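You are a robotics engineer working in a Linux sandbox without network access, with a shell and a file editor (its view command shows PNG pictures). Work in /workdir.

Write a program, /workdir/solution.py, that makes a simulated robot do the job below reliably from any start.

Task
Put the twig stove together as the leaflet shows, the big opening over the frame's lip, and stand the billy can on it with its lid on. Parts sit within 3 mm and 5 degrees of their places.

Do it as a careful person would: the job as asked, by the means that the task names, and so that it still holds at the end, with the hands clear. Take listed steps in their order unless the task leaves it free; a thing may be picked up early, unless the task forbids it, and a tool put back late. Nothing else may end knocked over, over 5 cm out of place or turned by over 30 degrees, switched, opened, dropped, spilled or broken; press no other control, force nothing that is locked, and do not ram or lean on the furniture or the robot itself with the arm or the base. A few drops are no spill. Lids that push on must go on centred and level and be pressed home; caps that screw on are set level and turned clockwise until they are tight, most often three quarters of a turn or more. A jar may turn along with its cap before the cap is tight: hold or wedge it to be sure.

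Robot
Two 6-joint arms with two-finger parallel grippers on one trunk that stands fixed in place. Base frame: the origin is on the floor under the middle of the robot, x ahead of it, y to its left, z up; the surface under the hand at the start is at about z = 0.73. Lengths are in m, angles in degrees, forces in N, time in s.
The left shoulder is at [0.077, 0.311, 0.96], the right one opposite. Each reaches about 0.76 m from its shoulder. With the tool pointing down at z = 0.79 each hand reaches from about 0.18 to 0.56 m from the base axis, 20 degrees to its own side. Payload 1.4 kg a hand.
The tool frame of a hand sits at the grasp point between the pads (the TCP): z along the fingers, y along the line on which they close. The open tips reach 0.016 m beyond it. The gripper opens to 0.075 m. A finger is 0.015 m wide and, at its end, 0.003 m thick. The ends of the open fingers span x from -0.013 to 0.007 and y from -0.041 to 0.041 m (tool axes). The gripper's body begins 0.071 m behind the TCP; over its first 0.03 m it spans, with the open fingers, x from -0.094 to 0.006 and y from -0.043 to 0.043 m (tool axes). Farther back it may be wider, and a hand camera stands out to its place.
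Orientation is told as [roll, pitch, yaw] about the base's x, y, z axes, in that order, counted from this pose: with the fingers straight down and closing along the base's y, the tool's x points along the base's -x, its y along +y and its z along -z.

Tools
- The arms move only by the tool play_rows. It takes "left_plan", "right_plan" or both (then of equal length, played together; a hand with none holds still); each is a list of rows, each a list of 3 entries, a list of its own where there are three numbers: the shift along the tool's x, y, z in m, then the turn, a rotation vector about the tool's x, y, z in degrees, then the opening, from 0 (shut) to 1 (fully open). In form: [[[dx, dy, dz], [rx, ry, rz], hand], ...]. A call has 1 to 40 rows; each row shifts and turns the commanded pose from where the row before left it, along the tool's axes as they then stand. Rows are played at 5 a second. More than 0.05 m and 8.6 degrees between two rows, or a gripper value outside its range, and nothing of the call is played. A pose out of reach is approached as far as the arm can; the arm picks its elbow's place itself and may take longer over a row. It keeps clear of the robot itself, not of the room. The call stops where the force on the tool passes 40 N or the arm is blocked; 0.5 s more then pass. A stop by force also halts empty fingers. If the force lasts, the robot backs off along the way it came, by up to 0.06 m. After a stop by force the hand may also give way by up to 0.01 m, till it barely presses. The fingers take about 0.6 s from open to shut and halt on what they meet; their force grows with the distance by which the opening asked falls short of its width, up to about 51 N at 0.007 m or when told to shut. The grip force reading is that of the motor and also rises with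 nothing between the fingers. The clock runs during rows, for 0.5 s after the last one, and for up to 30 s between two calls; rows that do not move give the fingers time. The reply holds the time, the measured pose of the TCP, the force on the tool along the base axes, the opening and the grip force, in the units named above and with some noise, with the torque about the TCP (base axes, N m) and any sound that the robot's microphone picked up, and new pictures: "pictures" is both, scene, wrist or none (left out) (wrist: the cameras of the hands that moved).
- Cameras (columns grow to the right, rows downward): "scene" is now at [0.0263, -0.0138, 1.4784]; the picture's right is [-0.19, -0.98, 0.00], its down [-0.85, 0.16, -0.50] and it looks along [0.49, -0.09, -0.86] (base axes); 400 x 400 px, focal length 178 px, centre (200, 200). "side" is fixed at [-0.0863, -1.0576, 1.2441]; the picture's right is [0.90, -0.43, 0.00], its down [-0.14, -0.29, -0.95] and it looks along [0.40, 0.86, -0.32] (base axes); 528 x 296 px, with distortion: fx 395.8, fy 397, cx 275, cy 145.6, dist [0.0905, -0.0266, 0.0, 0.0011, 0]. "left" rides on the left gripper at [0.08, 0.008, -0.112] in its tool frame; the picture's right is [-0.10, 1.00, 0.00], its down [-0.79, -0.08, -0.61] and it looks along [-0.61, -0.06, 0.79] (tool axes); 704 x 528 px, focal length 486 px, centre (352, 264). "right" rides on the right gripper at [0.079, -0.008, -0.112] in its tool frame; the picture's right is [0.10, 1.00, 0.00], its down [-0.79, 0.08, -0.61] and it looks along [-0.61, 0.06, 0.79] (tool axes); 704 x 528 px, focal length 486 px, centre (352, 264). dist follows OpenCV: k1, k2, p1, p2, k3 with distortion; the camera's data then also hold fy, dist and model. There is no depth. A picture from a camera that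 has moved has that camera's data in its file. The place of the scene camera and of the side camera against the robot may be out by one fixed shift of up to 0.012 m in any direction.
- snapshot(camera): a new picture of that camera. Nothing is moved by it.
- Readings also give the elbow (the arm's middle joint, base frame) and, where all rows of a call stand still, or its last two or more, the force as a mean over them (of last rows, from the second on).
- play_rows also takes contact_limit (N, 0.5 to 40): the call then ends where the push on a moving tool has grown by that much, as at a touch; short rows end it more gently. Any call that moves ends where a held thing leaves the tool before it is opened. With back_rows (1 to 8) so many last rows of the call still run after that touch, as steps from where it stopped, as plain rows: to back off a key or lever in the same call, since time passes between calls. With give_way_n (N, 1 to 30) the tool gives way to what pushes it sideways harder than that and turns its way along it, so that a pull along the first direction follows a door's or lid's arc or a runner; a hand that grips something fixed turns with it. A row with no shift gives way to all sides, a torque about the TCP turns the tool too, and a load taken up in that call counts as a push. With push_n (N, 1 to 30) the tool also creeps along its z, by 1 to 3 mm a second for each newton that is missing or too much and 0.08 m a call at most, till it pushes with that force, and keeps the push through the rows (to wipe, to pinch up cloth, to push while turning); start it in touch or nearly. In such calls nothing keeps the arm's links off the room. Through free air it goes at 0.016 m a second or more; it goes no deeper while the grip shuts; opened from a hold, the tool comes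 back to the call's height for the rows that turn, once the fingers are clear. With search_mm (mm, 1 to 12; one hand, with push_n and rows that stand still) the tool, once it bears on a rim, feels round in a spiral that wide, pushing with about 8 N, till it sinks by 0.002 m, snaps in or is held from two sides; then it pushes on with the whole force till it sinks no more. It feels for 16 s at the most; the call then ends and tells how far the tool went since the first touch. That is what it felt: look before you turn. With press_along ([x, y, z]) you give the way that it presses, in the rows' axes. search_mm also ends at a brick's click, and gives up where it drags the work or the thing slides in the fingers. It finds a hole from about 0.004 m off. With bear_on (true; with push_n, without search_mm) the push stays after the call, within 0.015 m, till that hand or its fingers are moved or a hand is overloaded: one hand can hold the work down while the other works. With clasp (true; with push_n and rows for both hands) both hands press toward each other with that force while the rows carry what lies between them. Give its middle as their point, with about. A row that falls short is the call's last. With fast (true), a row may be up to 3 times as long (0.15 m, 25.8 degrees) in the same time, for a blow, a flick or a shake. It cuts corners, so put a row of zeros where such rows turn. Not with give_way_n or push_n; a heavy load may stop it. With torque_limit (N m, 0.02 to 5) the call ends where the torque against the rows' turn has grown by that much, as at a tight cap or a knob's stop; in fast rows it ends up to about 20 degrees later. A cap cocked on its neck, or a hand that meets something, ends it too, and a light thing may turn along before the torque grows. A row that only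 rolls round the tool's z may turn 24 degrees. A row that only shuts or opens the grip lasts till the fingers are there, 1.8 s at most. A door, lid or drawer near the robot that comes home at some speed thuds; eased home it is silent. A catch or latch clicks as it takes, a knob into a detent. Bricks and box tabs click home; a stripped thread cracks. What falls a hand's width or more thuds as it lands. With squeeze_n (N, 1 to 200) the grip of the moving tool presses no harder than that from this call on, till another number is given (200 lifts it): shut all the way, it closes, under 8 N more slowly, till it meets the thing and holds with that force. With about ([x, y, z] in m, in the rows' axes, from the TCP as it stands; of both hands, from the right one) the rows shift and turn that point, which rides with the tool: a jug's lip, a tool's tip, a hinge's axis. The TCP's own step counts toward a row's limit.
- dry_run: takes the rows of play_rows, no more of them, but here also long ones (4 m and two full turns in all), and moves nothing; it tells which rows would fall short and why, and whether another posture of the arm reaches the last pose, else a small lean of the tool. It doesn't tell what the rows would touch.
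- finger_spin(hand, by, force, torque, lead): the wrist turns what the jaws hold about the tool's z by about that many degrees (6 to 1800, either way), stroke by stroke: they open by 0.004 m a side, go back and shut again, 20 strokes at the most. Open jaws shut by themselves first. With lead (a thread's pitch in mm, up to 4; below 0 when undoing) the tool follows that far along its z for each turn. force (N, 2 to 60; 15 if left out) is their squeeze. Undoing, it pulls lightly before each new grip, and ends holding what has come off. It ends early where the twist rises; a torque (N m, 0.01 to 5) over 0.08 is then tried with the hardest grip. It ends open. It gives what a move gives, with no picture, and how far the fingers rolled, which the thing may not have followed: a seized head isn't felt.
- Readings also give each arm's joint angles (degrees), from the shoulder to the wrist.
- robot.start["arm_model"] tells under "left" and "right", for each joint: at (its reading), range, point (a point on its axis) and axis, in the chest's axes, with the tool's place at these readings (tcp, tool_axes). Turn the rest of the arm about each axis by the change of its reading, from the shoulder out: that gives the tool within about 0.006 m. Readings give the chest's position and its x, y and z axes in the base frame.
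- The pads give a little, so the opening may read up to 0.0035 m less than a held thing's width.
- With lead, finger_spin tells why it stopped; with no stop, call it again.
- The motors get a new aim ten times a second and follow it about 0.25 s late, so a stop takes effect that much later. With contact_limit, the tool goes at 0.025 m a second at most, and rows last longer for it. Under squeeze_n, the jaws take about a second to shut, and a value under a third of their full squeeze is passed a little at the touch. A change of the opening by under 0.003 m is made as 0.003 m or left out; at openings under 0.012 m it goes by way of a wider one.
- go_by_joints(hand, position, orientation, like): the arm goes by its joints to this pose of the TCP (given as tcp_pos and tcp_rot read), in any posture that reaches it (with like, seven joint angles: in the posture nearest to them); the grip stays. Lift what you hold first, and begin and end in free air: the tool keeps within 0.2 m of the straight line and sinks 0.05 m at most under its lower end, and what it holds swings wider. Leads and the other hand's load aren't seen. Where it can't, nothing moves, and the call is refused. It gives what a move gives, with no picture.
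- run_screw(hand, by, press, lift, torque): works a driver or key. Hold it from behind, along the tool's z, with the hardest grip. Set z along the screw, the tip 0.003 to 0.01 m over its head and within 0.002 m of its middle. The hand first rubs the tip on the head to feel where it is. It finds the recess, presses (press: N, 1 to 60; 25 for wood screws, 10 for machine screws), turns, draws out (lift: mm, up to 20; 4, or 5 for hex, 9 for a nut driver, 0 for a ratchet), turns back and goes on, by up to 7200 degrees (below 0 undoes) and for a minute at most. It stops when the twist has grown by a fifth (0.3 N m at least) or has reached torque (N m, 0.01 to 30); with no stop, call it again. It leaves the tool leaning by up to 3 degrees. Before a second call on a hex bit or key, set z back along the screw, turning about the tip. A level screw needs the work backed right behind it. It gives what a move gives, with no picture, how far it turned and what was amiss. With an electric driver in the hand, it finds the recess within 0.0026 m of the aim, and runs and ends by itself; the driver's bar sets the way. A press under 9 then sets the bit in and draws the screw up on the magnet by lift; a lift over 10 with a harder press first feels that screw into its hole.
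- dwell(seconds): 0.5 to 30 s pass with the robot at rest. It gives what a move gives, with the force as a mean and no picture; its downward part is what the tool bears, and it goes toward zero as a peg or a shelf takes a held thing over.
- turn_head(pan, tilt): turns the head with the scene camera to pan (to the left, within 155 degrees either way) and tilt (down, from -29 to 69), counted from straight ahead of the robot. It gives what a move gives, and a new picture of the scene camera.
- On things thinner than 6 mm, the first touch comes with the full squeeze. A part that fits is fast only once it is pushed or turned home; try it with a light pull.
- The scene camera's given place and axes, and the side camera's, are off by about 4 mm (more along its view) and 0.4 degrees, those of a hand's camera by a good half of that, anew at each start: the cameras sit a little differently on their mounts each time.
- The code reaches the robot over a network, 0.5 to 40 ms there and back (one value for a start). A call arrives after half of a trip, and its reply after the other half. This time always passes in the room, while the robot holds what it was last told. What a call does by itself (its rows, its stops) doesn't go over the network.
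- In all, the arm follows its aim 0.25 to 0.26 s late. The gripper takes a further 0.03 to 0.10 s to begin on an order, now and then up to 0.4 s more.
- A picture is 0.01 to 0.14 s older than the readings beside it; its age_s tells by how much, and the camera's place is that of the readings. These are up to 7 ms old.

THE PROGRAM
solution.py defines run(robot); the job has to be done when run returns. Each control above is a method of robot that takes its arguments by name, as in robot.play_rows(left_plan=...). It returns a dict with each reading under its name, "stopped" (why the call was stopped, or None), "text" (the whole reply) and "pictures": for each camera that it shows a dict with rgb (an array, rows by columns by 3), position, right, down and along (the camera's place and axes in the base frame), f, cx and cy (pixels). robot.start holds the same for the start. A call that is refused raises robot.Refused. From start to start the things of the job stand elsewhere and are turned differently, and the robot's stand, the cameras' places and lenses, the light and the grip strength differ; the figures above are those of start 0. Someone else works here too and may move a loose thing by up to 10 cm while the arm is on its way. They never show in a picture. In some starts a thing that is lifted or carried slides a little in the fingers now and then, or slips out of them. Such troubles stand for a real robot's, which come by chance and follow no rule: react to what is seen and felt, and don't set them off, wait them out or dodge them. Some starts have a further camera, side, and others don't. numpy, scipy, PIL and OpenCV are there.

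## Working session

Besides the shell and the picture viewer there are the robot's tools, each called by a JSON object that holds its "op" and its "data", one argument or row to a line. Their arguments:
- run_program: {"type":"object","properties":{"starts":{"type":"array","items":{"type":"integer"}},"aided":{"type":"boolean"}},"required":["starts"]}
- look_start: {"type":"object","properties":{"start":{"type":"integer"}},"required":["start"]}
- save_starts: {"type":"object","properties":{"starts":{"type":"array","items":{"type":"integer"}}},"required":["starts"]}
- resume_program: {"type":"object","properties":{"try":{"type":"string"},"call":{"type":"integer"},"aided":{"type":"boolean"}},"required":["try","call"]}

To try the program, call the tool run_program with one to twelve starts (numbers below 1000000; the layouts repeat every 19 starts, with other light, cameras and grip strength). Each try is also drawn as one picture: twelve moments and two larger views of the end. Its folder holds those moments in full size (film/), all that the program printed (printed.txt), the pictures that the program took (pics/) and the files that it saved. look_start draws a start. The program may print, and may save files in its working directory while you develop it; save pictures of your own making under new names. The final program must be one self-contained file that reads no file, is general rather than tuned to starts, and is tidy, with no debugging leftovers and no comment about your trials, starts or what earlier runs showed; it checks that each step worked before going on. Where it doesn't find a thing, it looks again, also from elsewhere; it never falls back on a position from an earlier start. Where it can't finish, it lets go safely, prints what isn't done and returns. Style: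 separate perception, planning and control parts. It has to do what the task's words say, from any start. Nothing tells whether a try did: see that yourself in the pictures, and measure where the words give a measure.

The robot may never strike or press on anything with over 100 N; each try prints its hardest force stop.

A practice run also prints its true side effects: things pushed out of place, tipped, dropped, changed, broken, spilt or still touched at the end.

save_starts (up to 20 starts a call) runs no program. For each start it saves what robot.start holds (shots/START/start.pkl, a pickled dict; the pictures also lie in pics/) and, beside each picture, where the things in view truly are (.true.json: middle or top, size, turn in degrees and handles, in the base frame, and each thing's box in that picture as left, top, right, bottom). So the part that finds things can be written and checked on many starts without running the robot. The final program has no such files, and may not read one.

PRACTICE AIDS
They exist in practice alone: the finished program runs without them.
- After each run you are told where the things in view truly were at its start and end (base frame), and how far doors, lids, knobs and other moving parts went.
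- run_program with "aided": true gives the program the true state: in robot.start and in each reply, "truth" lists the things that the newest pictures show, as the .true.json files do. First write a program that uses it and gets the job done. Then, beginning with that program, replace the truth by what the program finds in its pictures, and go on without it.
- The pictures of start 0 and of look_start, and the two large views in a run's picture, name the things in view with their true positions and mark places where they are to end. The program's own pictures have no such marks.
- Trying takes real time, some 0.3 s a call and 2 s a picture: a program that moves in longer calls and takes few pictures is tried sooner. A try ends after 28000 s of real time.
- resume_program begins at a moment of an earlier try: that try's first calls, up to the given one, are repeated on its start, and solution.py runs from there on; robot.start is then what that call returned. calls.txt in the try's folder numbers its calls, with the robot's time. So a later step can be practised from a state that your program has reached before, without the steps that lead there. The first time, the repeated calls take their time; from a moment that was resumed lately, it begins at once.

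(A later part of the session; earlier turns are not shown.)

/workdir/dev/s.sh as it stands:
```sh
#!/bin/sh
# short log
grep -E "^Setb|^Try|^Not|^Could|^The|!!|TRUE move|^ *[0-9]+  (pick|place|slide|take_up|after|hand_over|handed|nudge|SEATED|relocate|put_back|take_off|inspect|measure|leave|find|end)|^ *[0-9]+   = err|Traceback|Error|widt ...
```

```bash
cd /workdir; sed -n 274,286p src/07_*.py; echo ......; sed -n 292,408p src/09_*.py; cat src/07x*.py
```

```text
        table = np.full((len(step.parts), len(step.seats), len(bases)), -1.0)
        scene = {thing: scene[thing] for thing in scene if thing.root in [part.root for part in step.parts]}
        for arm in self.world.arms:
            picks = [self.picks(arm, part, scene) for part in step.parts]
            tools = np.vstack([tools for tools, _ in picks])
            if not len(tools):
                continue
            tools, index = np.unique(tools, axis=0, return_inverse=True)
            shares = np.split(index.ravel(), np.cumsum([len(picking) for _, picking in picks]))
            for (k, seat), turned in itertools.product(enumerate(step.seats), equal_turns(step.parts[0].shape)):
                near = np.linalg.norm((bases @ seat)[:, :2, 3] - SHOULDER[arm.side][:2], axis=1) < 0.68
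                placing = merits(arm, bases[near, None] @ (seat @ turned @ tools), [step.fitting.depth + HOVER])
                for row, share, (_, picking) in zip(table[:, k], shares, picks):
......

    def let_go(self, arm, part):
        """Eases off, opens the fingers and lifts them clear."""
        drive, options = self.drives[arm], GRIPS[part.shape]
        drive.relax()
        drive.set_fingers(options.opening)
        drive.retreat(options.rise)

    def pick(self, arm, part, grip):
        """Takes up a part and makes sure that it came along."""
        lift, below = lift_out(part, self.world.scene()), part.root
        self.grasp(arm, part, grip)
        self.world.pinch(arm, part, grip)
        if below is not part:
            self.world.loosen(below, on_bench_spread(1, 0.7))
        self.drives[arm].rise(lift)
        self.scout.expect([arm], [part])

    def height_seen(self, part, base, seat):
        """Looks at a part and its base, and tells how high it is over its seat."""
        self.world.loosen(part, spread(0.2, 0.2))
        self.world.loosen(base.root, on_bench_spread(0.2, 0.15))
        self.scout.expect(self.world.arms, [base, part])
        return seat_error(part, base, seat)[2]

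    def align(self, arm, part, base, seat, mouth):
        """Brings a held part down to just over the mouth of its seat, as the hand cameras see it."""
        drive = self.drives[arm]
        for _ in range(4):
            drive.settle(raised(base.pose @ seat, mouth + 10 * MM), part, 1.5 * MM, tries=3)
            height = self.height_seen(part, base, seat)
            if miss(part.pose, raised(base.pose @ seat, height)) < 2.5 * MM:
                break
        drive.settle(raised(base.pose @ seat, mouth + 4 * MM), part, 0.7 * MM)

    def enter(self, arm, part, step, seat):
        """Leads a held part through the mouth of its seat."""
        low = max(step.fitting.depth - 8 * MM, step.fitting.hang + 2.3 * MM)
        for _ in range(4):
            self.align(arm, part, step.base, seat, step.fitting.depth)
            if self.drives[arm].sink(step.base.pose @ seat, part, low, 5 * MM, LIGHT_PUSH) < low + 2 * MM:
                return
        raise Failure(f'the {part.name} does not go in')

    def seat(self, arm, part, step, seat):
        """Takes a part that has entered its seat down to just short of its end, in the seat's middle.

        A plate that comes to stand on the grate's edge is eased up, and goes down again with its foot turned out.
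        """
        drive, base, fitting = self.drives[arm], step.base, step.fitting
        low, aim = fitting.hang + 1.7 * MM, seat
        slides_home = max(low + 1.7 * MM, fitting.depth / 9)
        for tries in range(1, 6):
            if drive.sink(base.pose @ aim, part, fitting.hang + MM, 20 * MM, fitting.push) < low:
                drive.settle(raised(base.pose @ seat, fitting.hang), part, 0.6 * fitting.leeway)
            height = self.height_seen(part, base, seat)
            error = seat_error(part, base, seat)
            centred = np.hypot(*error[:2]) < fitting.leeway and abs(error[5]) < SQUARE
            if centred and height < (low if tries < 3 else slides_home):
                return
            if fitting is IN_SLOTS and height > slides_home:
                aim = splayed(seat, 1 + tries % 2)
                drive.glide(raised(base.pose @ aim, height + 6 * MM), part, touching=True)
        if height > slides_home:
            raise Failure(f'the {part.name} does not go down')

    def place(self, arm, part, step, seat):
        """Puts a held part in its seat and lets go."""
        base = step.base
        way_down = self.pilot.hover(arm, base.pose @ seat @ inverse(part.local), step.fitting.depth + HOVER, 0.0)
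        self.scout.watch(self.world.other(arm), part, base, way_down)
        self.height_seen(part, base, seat)
        self.enter(arm, part, step, seat)
        self.seat(arm, part, step, seat)
        self.world.attach(part, base, spread((1.2, 1.2, 2), 1.2))
        self.let_go(arm, part)
        self.world.bed(part, base, seat, step.fitting.play)
        self.scout.expect(self.world.arms, [base, part])

    def release(self, arm, place=None):
        """Lowers what a hand holds, where it is or over a place on the bench, till it rests; then lets go."""
        part = self.world.held(arm)
        try:
            self.drives[arm].sink(upright(part.pose) if place is None else place, part, -6 * MM, 8 * MM, 8 * MM)
        finally:
            self.world.put(part, None, upright(part.pose), PUT_DOWN)
            self.scout.missed.append(part)
            self.let_go(arm, part)

    def set_down(self, arm, part, place):
        """Stands a held part on the bench."""
        self.pilot.hover(arm, place @ inverse(part.local), HOVER, 0.0)
        self.release(arm, place)

    def slide(self, stroke):
        """Slides a thing to another place on the bench. A part that serves as its handle has play to take up."""
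        arm, thing = stroke.arm, stroke.thing
        travel = (stroke.goal @ inverse(thing.pose) @ stroke.handle.pose - stroke.handle.pose)[:2, 3]
        beyond = HANDLE_PLAY * (stroke.handle is not thing) * travel / (np.linalg.norm(travel) + MM)
        way = line(thing.pose, stroke.goal, 4) @ inverse(thing.pose) @ stroke.handle.pose @ stroke.grip
        self.pilot.make_way(arm, arm.solve(way)[0])
        self.grasp(arm, stroke.handle, stroke.grip)
        self.world.attach(thing, arm.tool, spread(1.5, 2))
        try:
            self.drives[arm].drag(shift(*beyond) @ stroke.goal, thing)
        finally:
            self.world.put(thing, None, upright(thing.pose), PUT_DOWN)
            self.scout.missed.append(thing)
            self.let_go(arm, stroke.handle)

    def take_up(self, part, rescue):
        """Takes up a fallen sheet. To pinch its edges, the fingertips go down till they meet what it lies on."""
        arm, options, drive = rescue.arm, rescue.options, self.drives[rescue.arm]
        self.approach(arm, part, backed_off(rescue.grip, options.rise), options.opening)
        self.scout.missed.append(part)
        by_edges = abs(rescue.held[1, 1]) < 0.7
        there = drive.arrive(part.pose @ backed_off(rescue.grip, 5 * MM * by_edges))


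# ======================================================================================================
# Planning: taking up a fallen sheet in any grip, and passing it from hand to hand
# ======================================================================================================

Rescue = namedtuple('Rescue', 'merit arm options grip held')
Handover = namedtuple('Handover', 'posture grip')

FINGER_TIP = 9 * MM                                  # ahead of the pads' middle
RESCUE_LIFT = 0.1
LEAST_PITCH = 35 * DEG                               # keeps the gripper's body off the bench


def rim_grips(shape, pry=0, depth=16):
    """Grips on a sheet's faces, all round its rim.

    With the tool pried up from the sheet's plane, one finger hooks under the rim and the other bears on top.
    """
    slant, anchors = depth * np.tan(pry * DEG), []
    for angle, share in itertools.product((0, 90, 180, 270), (-0.7, -0.35, 0, 0.35, 0.7)):
        along, _, across = shape.half[::-1 if angle % 180 else 1]
        rim = shape.middle @ turn('y', angle) @ shift(share * along, 0, across)
        anchors.append(rim @ turn('x', pry) @ shift(0, -slant * MM / 2, FINGER_TIP - depth * MM))
    options = grips(anchors, width=2, opening=abs(slant) + 16, rise=30, tilts=(-45, -22, 0, 22, 45))
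    return options._replace(tilts=(options.tilts + abs(pry)) / 2, widths=(THINNEST, (abs(slant) + 7) * MM))


def edge_grips(strips, width):
    """Grips from either face on the two edges of strips of a sheet, which run along x."""
    anchors = [strip @ turn('x', angle) @ shift(z=FINGER_TIP - MM) for strip in strips for angle in (-90, 90)]
    return grips(anchors, width, opening=width + 16, rise=26, tilts=(-12, 0, 12, 24))


RIM_GRIPS = {shape: rim_grips(shape) for shape in (BAR, FEED_PLATE, VENT_PLATE)}
PRYING_GRIPS = [rim_grips(VENT_PLATE, sign * pry, depth)
                for pry, depth in ((25, 16), (40, 14), (55, 11)) for sign in (-1, 1)]
EDGE_GRIPS = {
    BAR: [edge_grips([shift(x * MM, 0, 12 * MM) for x in (-38, -25, 25, 38)], width=24)],
    FEED_PLATE: [edge_grips([shift(z=15 * MM)], width=30),
                 edge_grips([shift(x * MM, 0, 52 * MM) @ turn('y', 90) for x in (-39.75, 39.75)], width=19.5)],
    VENT_PLATE: [],
}
BENCH = block_shape(4000, 4000, BENCH_Z / MM, symmetry=1)


def backed_off(tool, length):
    return tool @ shift(z=-length)


class RescuePlanner:
    """Finds a way to get hold of a fallen sheet, and to pass it on till a hand holds it as it needs to."""

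    def __init__(self, planner, random):
        self.planner, self.world, self.patch, self.random = planner, planner.world, planner.patch, random

    def _grip_merits(self, arm, part, options, scene):
        tools = scene[part] @ options.tools
        ways = np.stack([backed_off(tools, 3 * MM), backed_off(tools, options.rise / 2), backed_off(tools, options.rise),
                         raised(tools, RESCUE_LIFT / 2), raised(tools, RESCUE_LIFT)], 1)
        low = [thing for thing in scene if thing.shape in (RACK, REST)]
        close = [(BENCH, np.eye(4))] + [(thing.shape, scene[thing]) for thing in low]
        space = Space(self.patch, arm, solids_of(scene, [part] + low), options.opening, close, floor=0)
        merit = np.full(len(tools), -1.0)
        steep = tools[:, 2, 2] < -np.sin(LEAST_PITCH)
        merit[steep] = merits(arm, ways[steep], [0], space).min(1)
        return merit

    def rescue(self, part, scene):
        """The best way to take up a fallen sheet. Chance has a say, so that a grip that fails is not tried for ever."""
        rim, best = RIM_GRIPS[part.shape], Rescue(-1, None, None, None, None)
        kinds = [(options, options) for options in EDGE_GRIPS[part.shape] + [rim]]
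        kinds += [(options, rim) for options in PRYING_GRIPS * (part.shape is not BAR)]
        for arm, (options, held) in itertools.product(self.world.arms, kinds):
            merit = self._grip_merits(arm, part, options, scene)
            merit *= (merit > USABLE) * (1 - options.tilts / 150) * self.random.uniform(0.85, 1, len(merit))
            if merit.max() > best.merit:
                best = Rescue(merit.max(), arm, options, options.tools[merit.argmax()], held.tools[merit.argmax()])
        return best

    def _meetings(self, arm, part, tools, scene):
        """For each grip of the other hand the best posture in which an arm can offer a part, and its merit."""
        taker, count = self.world.other(arm), 12000
        places = np.tile(np.eye(4), (count, 1, 1))
        places[:, :3, :3] = Rotation.from_quat(self.random.normal(size=(count, 4))).as_matrix()
        places[:, :3, 3] = self.random.uniform((0.3, -0.08, 0.97), (0.45, 0.08, 1.08), (count, 3))
        places = places @ inverse(part.shape.middle)
        postures, slack = arm.solve(places @ inverse(part.local))
        slack = np.minimum(slack, arm.solve(backed_off(places @ inverse(part.local), 40 * MM))[1] + GOOD)
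        places, postures = places[slack > PLENTY][:500], postures[slack > PLENTY][:500]
        free = Space(self.patch, arm, solids_of(scene), arm.opening, load=self.world.load(arm)).clearance(postures) > 40 * MM
        places, postures = places[free], postures[free]
        found = []
        for grip in tools:
            way = np.array([grip, backed_off(grip, 40 * MM)])
            reach = taker.solve(places[:, None] @ way)[1].min(1)
            k = reach.argmax()
            space = Space(self.patch, taker, solids_of(scene), 0.4, other_arm=arm_balls(arm.side, postures[k], 0.4))
            found.append((postures[k], merits(taker, places[k] @ way, [0], space).min()))
        return [np.array(column) for column in zip(*found)]

    def handover(self, arm, part, steps, scene):
        """The best way to pass a part to the other hand, or None.

        That hand should be able to do one of these steps with it; else it takes it low down, to pass it back.
        """
        taker, standard, rim = self.world.other(arm), GRIPS[part.shape].tools, RIM_GRIPS[part.shape].tools
        postures, merit = self._meetings(arm, part, standard, scene)
        for step in steps:
            move = max((self.planner.move(taker, part, (standard, merit), step, k, scene) for k in range(len(step.seats))),
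                       key=lambda move: move.merit)
            if move.merit > USABLE:
                return Handover(postures[(standard == move.grip).all((1, 2)).argmax()], move.grip)
        postures, merit = self._meetings(arm, part, rim, scene)
        away = np.linalg.norm(backed_off(rim, 0.06)[:, :3, 3] - standard[:, :3, 3].mean(0), axis=1)
        k = np.argmax(np.minimum(merit, PLENTY) * away)
        return Handover(postures[k], rim[k]) if merit[k] > USABLE else None
```

```bash
cd /workdir/dev; ./s.sh 035_start132 | uniq -c | tail -70 | cut -c1-170; echo; ./s.sh 035_start140 | uniq -c | tail -40 | cut -c1-170
```

```text
      1 Setback: no arm can take the pot bar to its place.
      1 1953  relocate frame 
      1 Setback: no arm can take the pot bar to its place.
      1 2000  relocate frame 
      1 Setback: no arm can take the pot bar to its place.
      1 2045  relocate frame 
      1 Setback: no arm can take the pot bar to its place.
      1 2085  relocate frame 
      1 Setback: no arm can take the pot bar to its place.
      1 2123  relocate frame 
      1 Setback: no arm can take the pot bar to its place.
      1 2163  relocate frame 
      1 Setback: no arm can take the pot bar to its place.
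      1 2203  relocate frame 
      1 Setback: no arm can take the pot bar to its place.
      1 2240  relocate frame 
      1 Setback: no arm can take the pot bar to its place.
      1 2278  relocate frame 
      1 Setback: no arm can take the pot bar to its place.
      1 2318  relocate frame 
      1 Setback: no arm can take the pot bar to its place.
      1 2358  relocate frame 
      1 Setback: no arm can take the pot bar to its place.
      1 2397  relocate frame 
      1 Setback: no arm can take the pot bar to its place.
      1 2442  relocate frame 
      1 Setback: no arm can take the pot bar to its place.
      1 2489  relocate frame 
      1 Setback: no arm can take the pot bar to its place.
      1 2540  relocate frame 
      1 Setback: no arm can take the pot bar to its place.
      1 2588  relocate frame 
      1 Setback: no arm can take the pot bar to its place.
      1 2634  relocate frame 
      1 Setback: no arm can take the pot bar to its place.
      1 2680  relocate frame 
      1 Setback: no arm can take the pot bar to its place.
      1 2724  relocate frame 
      1 Setback: no arm can take the pot bar to its place.
      1 2767  relocate frame 
      1 Setback: no arm can take the pot bar to its place.
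      1 2816  relocate frame 
      1 Setback: no arm can take the pot bar to its place.
      1 2863  relocate frame 
      1 Setback: no arm can take the pot bar to its place.
      1 2908  relocate frame 
      1 Setback: no arm can take the pot bar to its place.
      1 2957  relocate frame 
      1 Setback: no arm can take the pot bar to its place.
      1 3006  relocate frame 
      1 Setback: no arm can take the pot bar to its place.
      1 3053  relocate frame 
      1 Setback: no arm can take the pot bar to its place.
      1 3099  relocate frame 
      1 Setback: no arm can take the pot bar to its place.
      1 3142  relocate frame 
      1 Setback: no arm can take the pot bar to its place.
      1 3184  relocate frame 
      1 Setback: no arm can take the pot bar to its place.
      1 3226  relocate frame 
      1 Setback: no arm can take the pot bar to its place.
      1 3268  relocate frame 
      1 Setback: no arm can take the pot bar to its place.
      1 3314  relocate frame 
      1 Setback: no arm can take the pot bar to its place.
      1 3363  relocate frame 
      1 Setback: no arm can take the pot bar to its place.
      1 3411  leave
      1 Not done; not in place: pot bar, billy can, lid.
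      1 3430  end

      1 Setback: the pot bar cannot be passed to the other hand.
      1 1536  put_back right 
      1 Setback: the pot bar cannot be passed to the other hand.
      1 1542  put_back right 
      1 Setback: the pot bar cannot be passed to the other hand.
      1 1547  put_back right 
      1 Setback: the pot bar cannot be passed to the other hand.
      1 1549  put_back right 
      1 Setback: the pot bar cannot be passed to the other hand.
      1 1550  put_back right 
      1 Setback: the pot bar cannot be passed to the other hand.
      1 1556  put_back right 
      1 Setback: the pot bar cannot be passed to the other hand.
      1 1560  put_back right 
      1 Setback: the pot bar cannot be passed to the other hand.
      1 1564  put_back right 
      1 Setback: the pot bar cannot be passed to the other hand.
      1 1570  put_back right 
      1 Setback: the pot bar cannot be passed to the other hand.
      1 1573  put_back right 
      1 Setback: the pot bar cannot be passed to the other hand.
      1 1575  put_back right 
      1 Setback: the pot bar cannot be passed to the other hand.
      1 1578  put_back right 
      1 Setback: the pot bar cannot be passed to the other hand.
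      1 1581  put_back right 
      1 Setback: the pot bar cannot be passed to the other hand.
      1 1584  put_back right 
      1 Setback: the pot bar cannot be passed to the other hand.
      1 1587  put_back right 
      1 Setback: the pot bar cannot be passed to the other hand.
      1 1590  put_back right 
      1 Setback: the pot bar cannot be passed to the other hand.
      1 1593  leave
      3 Setback: the pot bar cannot be passed to the other hand.
      1 1678   TEXT t: 835.2 / left_tcp_pos: [0.2597, 0.4207, 1.0014] / left_tcp_rot: [-0.8, 2.1, 8.6] / left_contact_force: [0.5, 0.4, 0.5] / left_moment: [-
      1 1678   !! stopped in row 9 (right hand): the held thing left the tool; the commanded pose is now the measured one []
      1 Setback: the right arm was stopped (stopped in row 9 (right hand): the held thing left the tool; the commanded pose is now the measured one).
      1 Not done; not in place: pot bar, pot bar, billy can, lid.
      1 1678  end
```

```bash
cd /workdir/dev; ./s.sh 035_start132 200 | grep -v "relocate frame" | uniq -c | tail -40 | cut -c1-220; echo; ./s.sh 035_start140 200| grep -v "put_back" | uniq -c | tail -30 | cut -c1-220
```

```text
      1  974    width 1.4
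      1  979  place left pot bar  at[  0.  24. 104.]
      1 1047   = err [ 0.2 -0.2  0.3] [-0.3 -0.1  0. ] TRUE [ 0.1 -1.4  0. ] yaw 1 tilt 0 
      1 1047  measure pot bar frame at[  0. -24. 104.] 
      1 1063   = err [ 0.7 -0.6  0.3] [ 0.   0.1 -0.1] TRUE [ 0.8 -1.2  0. ] yaw 0 tilt 0 
      1 1063  measure pot bar frame at[  0.  24. 104.] 
      1 1074   = err [ 1.1 -0.3  0.3] [-0.1  0.2  0.3] TRUE [ 0.1 -1.4  0. ] yaw 1 tilt 0 
      1 1074  pick right billy can tilt36
      1 1088    width 3.9
      1 1095  place right billy can  at[  0.   0. 128.]
      1 1248   = err [-0.3 -0.4  0.1] [-0.1  0.1 -0.2] TRUE [-0.1 -0.3  0. ] yaw 0 tilt 0 [0, 0]
      1 1248  inspect
      1 1340   = err [-0.3 -0.8  0. ] [-0.4 -0.1 -0.1] TRUE [-0.1 -0.3  0. ] yaw 0 tilt 0 [0, 0]
      1 1340  take_off billy can
      1 1361     width 4.3
      1 1365  put_back left
      1 1382  relocate billy can 
      1 1394  pick left pot bar tilt28
      1 1409    width 1.6
      1 1415  place left pot bar  at[  0.  24. 104.]
      1 1482   = err [-0.8  0.2 -0.4] [-0.3  0.  -0. ] TRUE [-0.8 -0.2  0. ] yaw 1 tilt 0 
      1 1483  measure pot bar frame at[  0. -24. 104.] 
      1 1502   = err [ 0.6 -0.5  0.2] [ 0.1 -0.   0.1] TRUE [ 0.8 -1.2  0. ] yaw 1 tilt 0 
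      1 1502  measure pot bar frame at[  0.  24. 104.] 
      1 1519   = err [-0.6  0.1  1. ] [-0.5  0.1  0.1] TRUE [-0.8 -0.2  0. ] yaw 1 tilt 0 
      1 1519  pick left billy can tilt28
      1 1534    width 4.4
      1 1539  place left billy can  at[  0.   0. 128.]
      1 1609   = err [ 0.4 -0.   0.3] [ 0.2 -0.  -0.1] TRUE [-0.1 -1.   0. ] yaw 2 tilt 0 [1, 0]
      1 1610  inspect
      1 1675   = err [-0.2  0.1  0.6] [-0.1  0.1  1.1] TRUE [-0.1 -1.   0. ] yaw 2 tilt 0 [1, 0]
      1 1676  relocate lid 
      1 1681  take_off billy can
      1 1697     width 4.4
      1 1702  put_back left
      1 1724  relocate billy can 
     38 Setback: no arm can take the pot bar to its place.
      1 3411  leave
      1 Not done; not in place: pot bar, billy can, lid.
      1 3430  end

      1 1050  place right pot bar  at[  0. -24. 104.]
      1 1055    TEXT t: 536.0 / left_tcp_pos: [0.2674, 0.4239, 1.0051] / left_tcp_rot: [-0.7, 1.4, 7.8] / left_contact_force: [0.7, 0.2, 0.4] / left_moment: [0.01, 0.01, -0.03] / left_grip_width: 0.0238 / lef
      1 1055    !! stopped in row 7 (right hand): the held thing left the tool; the commanded pose is now the measured one []
      1 Setback: the right arm was stopped (stopped in row 7 (right hand): the held thing left the tool; the commanded pose is now the measured one).
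      1 1059  relocate pot bar 
      1 1128    likeliest 42
      1 1193    likeliest 56
      1 1193    found at[364.  23. 733.] slope 4  [([0.301, 0.003, 0.747], 0), ([0.379, 0.033, 0.731], 90)]
      1 1193  take_up pot bar right m3 grip [-38.  15.  12.] [ 0. -1. -0.] tool z [-0.1 -0.  -1. ] open 40
      1 1230   width 22.9
      1 1238  after take_up: width 22.9 [([0.3, 0.002, 0.747], 0), ([0.37, 0.043, 0.792], 87)]
      1 1238  relocate pot bar 
      1 1256   !! rebase [ 70.8  45.2   1.6  12.5 -66.  -41.3]
      1 Setback: the pot bar does not show in the hand.
      1 1260  relocate pot bar 
      2 Setback: the pot bar does not show in the hand.
      1 1378    !! rebase [-0.1  0.2  0.2  0.6 -0.2  0.9]
      1 1385    width 0.0
      1 Setback: the left hand did not get hold of the pot bar.
      1 Setback: the pot bar does not show in the hand.
      1 1456    width 0.0
      1 Setback: the left hand did not get hold of the pot bar.
     39 Setback: the pot bar cannot be passed to the other hand.
      1 1593  leave
      3 Setback: the pot bar cannot be passed to the other hand.
      1 1678   TEXT t: 835.2 / left_tcp_pos: [0.2597, 0.4207, 1.0014] / left_tcp_rot: [-0.8, 2.1, 8.6] / left_contact_force: [0.5, 0.4, 0.5] / left_moment: [-0.01, 0.01, -0.05] / left_grip_width: 0.0299 / lef
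      1 1678   !! stopped in row 9 (right hand): the held thing left the tool; the commanded pose is now the measured one []
      1 Setback: the right arm was stopped (stopped in row 9 (right hand): the held thing left the tool; the commanded pose is now the measured one).
      1 Not done; not in place: pot bar, pot bar, billy can, lid.
      1 1678  end
```

```bash
cd /workdir/dev; cat hook.py st.py show.py ed.py
```

```text
# ---- development hook (not part of the final program) ----
import pickle, time, traceback
np.set_printoptions(suppress=True, precision=1, linewidth=200)
LOG = []; T0 = time.time(); DEPTH = [0]; TRUTH = [None]; MOVES = []; NPIC = [0]
TRACE = open('trace.txt', 'w'); _print = print
def say(*a): _print('%4.0f' % (time.time() - T0), ' ' * DEPTH[0], *a, file=TRACE, flush=True)
def print(*a): _print(*a); _print(*a, file=TRACE, flush=True)
def tilt_of(a): return np.arccos(np.clip(a[2, 2], -1, 1)) / DEG
def show(x):
    if isinstance(x, Thing): return x.name
    if isinstance(x, Arm): return x.side
    if isinstance(x, Stroke): return f'{x.thing.name} by {x.arm.side}/{x.handle.name} m{x.merit:.0f} d{(x.goal - x.thing.pose)[:2, 3] / MM} r{yaw_of(inverse(x.thing.pose) @ x.goal):.0f}'
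    if isinstance(x, float): return '%.1f' % (x * 1000)
    if isinstance(x, np.ndarray) and x.shape == (4, 4): return 'tilt%.0f' % (180 - tilt_of(x)) if x[2, 2] < 0 else 'at%s' % (x[:3, 3] / MM).round()
    return ''
def traced(cls, name, after=None):
    f = getattr(cls, name)
    def g(self, *a, **k):
        say(name, *[show(x) for x in a]); DEPTH[0] += 1
        try:
            r = f(self, *a, **k)
            if after: after(self, r, *a)
            return r
        finally: DEPTH[0] -= 1
    setattr(cls, name, g)
def true_err(part, base, seat):
    names = {'frame': 'stove frame', 'grate': 'fire grate', 'lid': 'billy lid'}; off = {'frame': (0, -18, 50), 'billy can': (20.5, 0, 34), 'grate': (0, 0, 18.8), 'lid': (0, 0, 15), 'pot bar': (0, 0, 9)}
    def tp(t):
        c = [x for x in TRUTH[0] or [] if x['name'] == names.get(t.name, t.name)]
        if not c: return None
        x = min(c, key=lambda x: np.linalg.norm(x['centre'] - apply(t.pose, np.array(off.get(t.name, (0, 0, 50))) * MM)))
        return shift(*x['centre']) @ turn('z', x['yaw']) @ shift(*(-MM * np.array(off.get(t.name, (0, 0, 50))))), x['tilt']
    p, b = tp(part), tp(base)
    if p is None or b is None: return ''
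    l = inverse(b[0] @ seat) @ p[0]; return f'TRUE {l[:3, 3] / MM} yaw {(yaw_of(l) + 90) % 180 - 90:.0f} tilt {p[1]}'
def err(self, r, arm, part, base, seat, *a):
    e = seat_error(part, base, seat); say('= err', e[:3] / MM, e[3:] / DEG, true_err(part, base, seat), [x['tilt'] for x in TRUTH[0] or [] if x['name'] == 'pot bar'] if part.shape.rounds else '')
traced(Scout, 'find'); traced(Pilot, 'hover'); traced(Scout, 'relocate'); traced(Builder, 'put_back'); traced(Builder, 'take_off'); traced(Builder, 'leave')
traced(Builder, 'inspect', lambda s, r: [err(s, r, None, p, s.kit.step_of(p).base, q) for p, q in list(s.seats.items())])
_b = World.bed
def b(self, part, base, seat, play):
    r = _b(self, part, base, seat, play); say('bed', r, seat_error(part, base, seat)[:3] / MM); return r
World.bed = b
_sf = Drive.set_fingers
def sf(self, o):
    _sf(self, o)
    if not o: say('width %.1f' % (self.width / MM))
Drive.set_fingers = sf
for n in ('pick', 'slide', 'grasp'): traced(Fitter, n)
traced(Fitter, 'place', lambda s, r, arm, part, step, seat: err(s, r, arm, part, step.base, seat))
traced(Fitter, 'align'); traced(Fitter, 'seat')
_hs = Fitter.height_seen
def hs(self, part, base, seat):
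    r = _hs(self, part, base, seat); err(self, r, None, part, base, seat); return r
Fitter.height_seen = hs
_si = Sighting.__init__
def si(self, world, arm, picture):
    _si(self, world, arm, picture); NPIC[0] += 1
    self.rec = dict(n=NPIC[0], side=arm.side, openings=[a.opening for a in world.arms], pic={**picture, 'rgb': cv2.imencode('.jpg', picture['rgb'], [1, 93])[1]}, opening=arm.opening, mount=arm.mount, fits=[], truth=TRUTH[0], t=time.time() - T0); LOG.append(self.rec); keep(self)
def keep(self):
    w = self.world
    self.rec.update(cam=self.arm.camera.pose, poses=[(t.name, t.pose, t.root.lost) for t in w.things], joints=[a.joints for a in w.arms], errors=[a.errors for a in w.arms], tools=[a.tool.pose for a in w.arms])
Sighting.__init__ = si
_m = Photo.match; LAST = []
def m(self, members, guesses, cov, blocked):
    r = _m(self, members, guesses, cov, blocked); LAST.append(r); return r
Photo.match = m
def spied(name):
    f = getattr(Sighting, name)
    def g(self, x):
        LAST.clear(); t = x[0] if isinstance(x, list) else x; was = self._in_camera(t); r = f(self, x); keep(self)
        if LAST:
            d = motion_between(was, self._in_camera(t))
            self.rec['fits'].append(f"{t.name.split()[-1]}{'*' if isinstance(x, list) and len(x) > 1 else ''}:" + '/'.join('%.2f' % q.share for q in LAST) + f"n{LAST[0].count}" + (f' d{np.linalg.norm(d[:3]) / MM:.1f},{np.linalg.norm(d[3:]) / DEG:.1f}' if name != 'mark_turn' and r > 0 else f' ({r and round(float(r), 1)})'))
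            if name != 'follow': say('#%d' % self.rec['n'], self.arm.side[0], name, self.rec['fits'][-1])
        return r
    setattr(Sighting, name, g)
for n in ('follow', 'search', 'mark_turn'): spied(n)
_c = Sighting.check
def c(self, focus):
    r = _c(self, focus); say('#%d' % self.rec['n'], self.arm.side[0], ' | '.join(self.rec['fits'])); return r
Sighting.check = c
_s = Drive.settle
def s(self, goal, body, tol, tries=6):
    n = len(MOVES); r = _s(self, goal, body, tol, tries)
    if len(MOVES) > n: say('settle', len(MOVES) - n, 'moves -> %.1f' % (r / MM))
    return r
Drive.settle = s
_d = Drive.sink
def d(self, seat, body, low, stride, push):
    out = []; g = self.glide
    def gl(goal, b, touching=False): g(goal, b, touching); out.append('%.1f,%.1f,%.1f/%.1f' % (*((inverse(seat) @ b.pose)[:3, 3] / MM), (b.pose[2, 3] - goal[2, 3]) / MM))
    self.glide = gl; was = (inverse(seat) @ body.pose)[:3, 3] / MM
    try: return _d(self, seat, body, low, stride, push)
    finally: del self.glide; say('sink from', was, 'to %.0f:' % (low / MM), *out)
Drive.sink = d
_t = Drive._trim
def t_(self, wanted):
    _t(self, wanted)
    if not self.bias.any(): say('!! rebase', (wanted - self.arm.joints) / DEG)
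Drive._trim = t_
_dr = Drive.drag
def dr(self, goal, body):
    _dr(self, goal, body); m = motion_between(goal, body.pose); say('dragged', m[:3] / MM, m[3:] / DEG)
Drive.drag = dr
_f = Drive.follow
def f(self, path, pace, touching=False):
    b = dict(side=self.arm.side, q0=self.arm.read, c0=backward(self.arm.side, self.command)[0], aim=path[-1] - self.arm.error_at(path[-1]), n=len(path), touching=touching, lag=self.bias, held=bool(self.world.held(self.arm)))
    _f(self, path, pace, touching); MOVES.append(dict(b, q1=self.arm.read, c1=backward(self.arm.side, self.command)[0], pic=NPIC[0], reply=REPLY[0]))
Drive.follow = f
REPLY = [None]
class Spy:
    def __init__(self, robot): self.r = robot; self.start = robot.start; self.Refused = robot.Refused
    def __getattr__(self, n):
        def g(**k):
            r = getattr(self.r, n)(**k)
            if r.get('truth'):
                old = {x['name']: x['centre'] for x in TRUTH[0] or []}; TRUTH[0] = r['truth']
                for x in r['truth']:
                    if x['name'] in ('stove frame', 'plate holder', 'bar rest') and x['name'] in old and np.linalg.norm(np.subtract(old[x['name']], x['centre'])) > .0025: say('TRUE move of', x['name'], np.subtract(x['centre'], old[x['name']]) / MM, x['yaw'])
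            if n == 'play_rows': REPLY[0] = {a: b for a, b in r.items() if a not in ('pictures', 'truth', 'text')}
            if n == 'turn_head': LOG.append(dict(head=r['pictures']['scene']))
            if r.get('stopped'): say('TEXT', r['text'][:600].replace('\n', ' / '))
            if r.get('stopped') or 'sound' in r.get('text', '') or 'heard' in r.get('text', ''): say('!!', r.get('stopped'), [l for l in r['text'].split('\n') if 'sound' in l or 'heard' in l])
            return r
        return g
_run = run
def run(robot):
    try: _run(Spy(robot))
    except StopIteration: pass
    except Exception: print(traceback.format_exc()[-900:])
    finally: say('end'); pickle.dump((LOG, MOVES), open('log.pkl', 'wb'))

_adv = Builder.advance
def adv(self):
    try: _adv(self)
    finally: pickle.dump((LOG, MOVES), open('log.pkl', 'wb'))
Builder.advance = adv
traced(Scout, 'find_fallen', lambda s, r, part, *a: say('found', show(part.pose @ part.shape.middle), 'slope %.0f' % (np.arccos(abs(part.pose[2, 1])) / DEG), show(part.parent), true_sheets(part)))
def true_sheets(part): return [(x['centre'], x['tilt']) for x in TRUTH[0] or [] if x['name'] == part.name]
_tu = Fitter.take_up
def tu(self, part, r):
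    say('take_up', part.name, r.arm.side, 'm%.0f' % r.merit, 'grip', r.grip[:3, 3] / MM, r.grip[:3, 2], 'tool z', (part.pose @ r.grip)[:3, 2], 'open %.0f' % (r.options.opening * 75)); DEPTH[0] += 1
    try: _tu(self, part, r)
    finally: DEPTH[0] -= 1; say('after take_up: width %.1f' % (self.drives[r.arm].width / MM), true_sheets(part))
Fitter.take_up = tu
traced(Fitter, 'hand_over', lambda s, r, arm, part, h: say('handed', h.grip[:3, 3] / MM, h.grip[:3, 2]))
_lk = FallenSheet.likeliest
def lk(self, *a):
    r = _lk(self, *a); say('likeliest %.0f' % r[0]); return r
FallenSheet.likeliest = lk
_ar = Drive.arrive
def ar(self, goal):
    r = _ar(self, goal); say('arrive', r, motion_between(goal, self.arm.tool.pose)[:3] / MM); return r
Drive.arrive = ar
def ms(self, r, part, base, seat, play):
    say('measured %.0f' % r); err(self, r, None, part, base, seat)
traced(Scout, 'measure', ms)
"""state(run,n): a Builder as it stood at picture n"""
from rb import *
import kin
class RB: start=ST
def state(run,n):
    L,M=mont.load(run);R={r['n']:r for r in L if 'n' in r};r=R[n];B=Builder(RB);K=B.kit;W=B.world
    for a,q,e,tool,o in zip(W.arms,r['joints'],r['errors'],r['tools'],r['openings']):
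        a.errors=e;a.read=q-a.error_at(q);a.correct(0);a.tool.local=inverse(a.pose)@tool;a.opening=o
    first=next(x for x in R.values() if not any(l for _,_,l in x['poses']))
    for t,(_,p,_) in zip(K.things[:6],first['poses']): t.home=p
    B.pilot.patch=Patch([apply(p,t.shape.skeleton)[:,:2] for t,(_,p,_) in zip(K.things[:6],first['poses'])]);B.planner=BenchPlanner(W,B.pilot.patch)
    P={t:p for t,(_,p,_) in zip(K.things,r['poses'])}
    for t in K.things:
        t.lost=False;t.parent,t.local=None,P[t]
    for t in K.things[1:]:
        if t in(K.rack,K.rest): continue
        s=K.step_of(t);c=[(s.base,q) for q in s.seats]+[(t.holder,t.home)]*bool(t.holder)
        for par,q in c:
            if np.linalg.norm((P[par]@q-P[t])[:3,3])<.005:
                t.parent,t.local=par,inverse(P[par])@P[t]
                if par is s.base: B.seats[t]=q
        for a in W.arms:
            if t.parent is None and a.opening==0 and t.shape.distance(apply(inverse(P[t])@a.tool.pose,np.array([[0,0,PAD_MIDDLE]])))[0]<.004: t.parent,t.local=a.tool,inverse(a.tool.pose)@P[t]
    W.covariance*=0.01
    return B,r
"""usage: show.py RUN n1 n2 ... : overlays of the estimated poses on the logged pictures"""
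from lib import *
import os
L,M=mont.load(sys.argv[1]);R={r['n']:r for r in L if 'n' in r}
SH={'frame':FRAME,'lid':LID,'billy can':CAN,'plate holder':RACK,'bar rest':REST,'grate':GRATE,'feed plate':FEED_PLATE,'vent plate':VENT_PLATE,'pot bar':BAR}
ims=[];S=float(os.environ.get('S',1));raw=os.environ.get('RAW')
for n in map(int,sys.argv[2:]):
    r=R[n];pic={**r['pic'],'rgb':cv2.imdecode(r['pic']['rgb'],1)};free=free_view(pic,r['mount'],r['opening'])
    mem=[(SH[nm],inverse(r['cam'])@p) for nm,p,lost in r['poses'] if not lost]
    im=overlay(pic,free,[(np.eye(4),mem)] if mem and not raw else [],S)
    cv2.putText(im,'#%d %s'%(n,r['side']),(5,18),0,.6,(255,255,0),2);ims.append(im);print(n,r['side'],r['fits'])
mont.save(mont.grid(ims,int(os.environ.get('N',min(len(ims),2 if len(ims)<5 else 3)))))
def sub(f,a,b):
    f='/workdir/'+f
    import glob
    f=glob.glob(f+'*')[0] if not f.endswith('.py') else f
    s=open(f).read(); assert s.count(a)==1,(f,a,s.count(a)); open(f,'w').write(s.replace(a,b))
def between(f,a,b,new):
    import glob
    f='/workdir/'+f
    f=glob.glob(f+'*')[0] if not f.endswith('.py') else f
    s=open(f).read(); assert s.count(a)==1,(f,a,s.count(a)); i=s.index(a); j=s.index(b,i+1) if b else len(s); open(f,'w').write(s[:i]+new+s[j:])
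```

```bash
cd /workdir; awk '$1>=1245 && $1<=1345' runs/035_start132/trace.txt | cut -c1-200; echo ...; awk '$1>=1605 && $1<=1800' runs/035_start132/trace.txt | cut -c1-200
```

```text
1245   #108 l frame*:0.79n1503 d0.1,0.0 | frame:0.86n358 d0.1,0.0 | can:0.89n321 d1.0,0.6 | lid:0.73n153 d0.1,0.0 | holder:1.00n81 d0.1,0.0
1248   #109 r frame*:0.77n271 d0.9,0.1 | can:0.83n249 d0.5,0.3
1248   = err [-0.3 -0.4  0.1] [-0.1  0.1 -0.2] TRUE [-0.1 -0.3  0. ] yaw 0 tilt 0 [0, 0]
1248  inspect
1266   #110 l frame*:0.79n1238 d0.9,0.1 | frame:0.88n365 d1.2,0.1 | can:0.72n248 d0.8,1.0
1270   #111 r frame*:0.71n1546 d0.7,0.1 | frame:0.71n304 d0.9,0.1 | can:0.81n297 d0.2,0.5 | holder:0.97n99 d0.2,0.0
1274   #112 l frame*:0.78n1236 d0.1,0.0 | frame:0.90n404 d0.1,0.0 | can:0.79n248 d0.3,0.2
1281   #113 r frame*:0.72n1543 d0.0,0.0 | frame:0.69n311 d0.1,0.0 | can:0.85n296 d0.1,0.1 | holder:0.98n97 d0.1,0.0
1288   #114 r mark_turn can:0.81n63 (0.3)
1288   measure pot bar frame at[  0. -24. 104.] 
1302    #115 r frame*:0.58/0.58n1856 d1.3,0.1 | frame:0.75n352 d0.2,0.1 | bar:0.39/0.35n124 (-28.1) | holder:0.82n97 d0.8,0.0 | rest:0.89n97 d0.5,0.0
1312    #116 r frame*:0.68n1522 d0.5,0.0 | frame:0.76n339 d0.3,0.0 | bar:0.42/0.42n114 (-24.0) | holder:0.96n38 d0.1,0.0 | rest:0.97n48 d0.2,0.0
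1318    #117 r frame*:0.65n1518 d0.6,0.1 | frame:0.63n273 d4.1,1.2 | bar:0.31/0.31n112 (-36.6) | holder:0.91n84 d9.1,0.8 | rest:0.97n69 d1.0,0.2
1323    #118 r frame*:0.75n1296 d1.9,0.2 | frame:0.82n128 d1.3,0.4 | bar:0.52/0.52n96 d1.8,0.5 | holder:0.89n71 d3.2,0.5
1323    measured -67
1323    = err [ 1.4 -0.5 -0.4] [-0.3  0.3  0.3] TRUE [ 0.8 -1.2  0. ] yaw 0 tilt 0 
1323   measure pot bar frame at[  0.  24. 104.] 
1329    #119 r frame*:0.80n1362 d3.6,0.4 | frame:0.81n340 d0.5,0.2 | bar:0.78n112 d1.8,8.1 | holder:0.87n143 d2.1,0.5 | rest:0.96n36 d2.5,0.2
1340    #120 l frame*:0.84n945 d2.9,0.3 | frame:0.89n210 d1.6,0.0 | bar:0.80n112 d1.0,0.3 | holder:0.93n77 d1.9,0.3 | rest:0.96n52 d1.0,0.2
1340    measured 110
1340    = err [ 0.6  1.  -0.2] [ 7.8 -0.   0.3] TRUE [ 1.2 -0.6  0. ] yaw 0 tilt 0 
1340   = err [ 0.8 -0.8  0.4] [-0.1 -0.1  0.2] TRUE [ 1.  -0.9  0.2] yaw 1 tilt 0 
1340   = err [-0.1 -0.   0.2] [0.1 0.1 0. ] TRUE [ 0.1 -0.9  0. ] yaw 0 tilt 0 
1340   = err [ 0.  -0.1 -0.1] [-0.   0.1  0. ] TRUE [0.7 0.2 0. ] yaw 0 tilt 0 
1340   = err [-0.1 -0.1  0.2] [0.  0.1 0.1] TRUE [0.  0.9 0. ] yaw 0 tilt 0 
1340   = err [-0.2  0.  -0.1] [-0.   0.2  0.1] TRUE [ 1.  -0.7  0. ] yaw 0 tilt 0 
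1340   = err [ 1.4 -0.6 -0.3] [-0.3  0.3  0.3] TRUE [ 0.8 -1.2  0. ] yaw 0 tilt 0 
1340   = err [-0.3 -0.8  0. ] [-0.4 -0.1 -0.1] TRUE [-0.1 -0.3  0. ] yaw 0 tilt 0 [0, 0]
1340  take_off billy can
1341   pick left billy can tilt28
1341    grasp left billy can tilt28
1341     hover left tilt28 30.0 373.3
...
1606   #150 l frame*:0.68n337 d1.8,0.1 | can:0.87n224 d0.6,0.1 | lid:0.61/0.61n123 d1.7,0.3
1609   #151 r frame*:0.76n1007 d1.7,0.2 | frame:0.79n297 d0.3,0.1 | can:0.75n160 d1.0,0.5
1609   = err [ 0.4 -0.   0.3] [ 0.2 -0.  -0.1] TRUE [-0.1 -1.   0. ] yaw 2 tilt 0 [1, 0]
1610  inspect
1622   #152 l frame*:0.76n1449 d1.0,0.1 | frame:0.87n317 d1.0,0.1 | can:0.85n323 d1.1,1.4 | lid:0.50/0.51n149 d0.6,0.0 | rest:0.93n101 d0.3,0.0
1626   #153 r frame*:0.78n1250 d2.1,0.3 | frame:0.81n321 d0.6,0.1 | can:0.84n236 d0.7,0.3 | holder:0.98n51 d0.3,0.0 | rest:0.92n43 d0.2,0.0
1629   #154 l frame*:0.82n1475 d0.0,0.0 | frame:0.91n366 d0.0,0.0 | can:0.86n323 d0.2,0.1 | lid:0.46/0.46n149 (-24.2) | rest:0.92n101 d0.1,0.0
1631   #155 r frame*:0.80n1250 d0.0,0.0 | frame:0.82n327 d0.1,0.0 | can:0.82n235 d0.1,0.1 | holder:0.97n52 d0.1,0.0 | rest:0.97n43 d0.0,0.0
1637   #156 l mark_turn can:0.71n57 (0.2)
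1637   measure pot bar frame at[  0. -24. 104.] 
1643    #157 r frame*:0.68n1341 d1.2,0.2 | frame:0.84n360 d0.5,0.1 | bar:0.48/0.40n99 (-14.3) | holder:0.81n65 d0.7,0.0 | rest:0.93n165 d0.3,0.1
1651    #158 l frame*:0.77n1483 d0.4,0.0 | frame:0.88n352 d0.4,0.0 | bar:0.57/0.56n106 d2.2,5.0 | holder:0.95n126 d0.9,0.0 | rest:0.98n55 d0.3,0.0
1657    #159 r frame*:0.56/0.56n1848 d0.4,0.0 | frame:0.77n357 d0.3,0.0 | bar:0.41/0.41n125 (-25.6) | holder:0.96n141 d1.1,0.1 | rest:0.79n160 d0.4,0.1
1663    #160 r frame*:0.76n1508 d1.8,0.2 | frame:0.80n295 d1.0,0.1 | bar:0.63n105 d2.4,41.6 | holder:0.97n102 d1.8,0.1 | rest:0.90n99 d1.5,0.1
1663    measured 24
1663    = err [ 0.5 -0.9  1.3] [41.5  0.6 -2.1] TRUE [ 0.8 -1.2  0. ] yaw 1 tilt 0 
1663   measure pot bar frame at[  0.  24. 104.] 
1670    #161 r frame*:0.80n1087 d1.2,0.1 | frame:0.88n313 d0.8,0.1 | bar:0.84n116 d0.8,0.7 | holder:0.94n96 d0.1,0.0
1675    #162 r frame*:0.85n1364 d0.5,0.1 | frame:0.83n342 d0.1,0.0 | bar:0.87n115 d0.2,0.2 | holder:0.94n183 d0.3,0.0 | rest:0.94n54 d0.0,0.0
1675    measured 128
1675    = err [-0.7  0.2 -0.4] [-0.9 -0.1  0. ] TRUE [-0.8 -0.2  0. ] yaw 1 tilt 1 
1675   = err [ 0.8 -0.8  0.4] [-0.  -0.1  0.2] TRUE [ 1.  -0.9  0.2] yaw 1 tilt 0 
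1675   = err [-0.1 -0.   0.2] [ 0.1  0.1 -0. ] TRUE [ 0.1 -0.9  0. ] yaw 0 tilt 0 
1675   = err [-0.  -0.1 -0.1] [-0.   0.1  0. ] TRUE [0.7 0.2 0. ] yaw 0 tilt 0 
1675   = err [-0.1 -0.1  0.2] [0.  0.1 0.1] TRUE [0.  0.9 0. ] yaw 0 tilt 0 
1675   = err [-0.2  0.  -0.1] [-0.   0.2  0.1] TRUE [ 1.  -0.7  0. ] yaw 0 tilt 0 
1675   = err [-0.7  0.2 -0.4] [-0.9 -0.1  0. ] TRUE [-0.8 -0.2  0. ] yaw 1 tilt 1 
1675   = err [-0.2  0.1  0.6] [-0.1  0.1  1.1] TRUE [-0.1 -1.   0. ] yaw 2 tilt 0 [1, 0]
1676  relocate lid 
1681   #163 r lid:0.83n165 d1.8,0.2
1681  take_off billy can
1683   pick left billy can tilt28
1683    grasp left billy can tilt28
1683     hover left tilt28 30.0 373.3
1690     #164 l frame*:0.72n303 d1.9,0.2 | can:0.90n183 d0.6,0.1 | lid:0.81n204 d3.1,0.1
1692     settle 1 moves -> 0.6
1694     #165 l frame*:0.73n356 d0.4,0.0 | can:0.88n235 d0.4,0.1 | lid:0.84n207 d0.2,0.0
1695     arrive True [-0.3  0.1 -0.7]
1697     width 4.4
1702    #166 l can:0.84n205 d0.4,1.0 | frame*:0.85n68 d1.4,0.3 | lid:0.82n208 d0.7,0.1
1702  put_back left
1702   hover left tilt28 12.0 0.0
1720   sink from [ 0.9  3.1 27.9] to -6: 2.2,1.6,17.6/-2.3 0.6,0.3,11.4/-0.5 -0.3,-0.3,3.9/0.0 -1.7,-0.9,1.4/5.5 -2.9,-1.7,1.1/13.3
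1724  relocate billy can 
1729   #167 l can:0.93n356 d2.6,1.7 | frame*:0.76n50 d2.0,0.1 | lid:0.93n103 d1.9,0.2
1733   #168 l mark_turn can:0.88n60 (-0.3)
1764  relocate frame 
1782   #169 l frame*:0.82n1866 d3.6,0.3 | frame:0.87n428 d0.6,0.1 | can:0.83n261 d1.3,0.5 | holder:1.00n47 d3.4,0.4 | rest:0.82n116 d0.9,0.2
```

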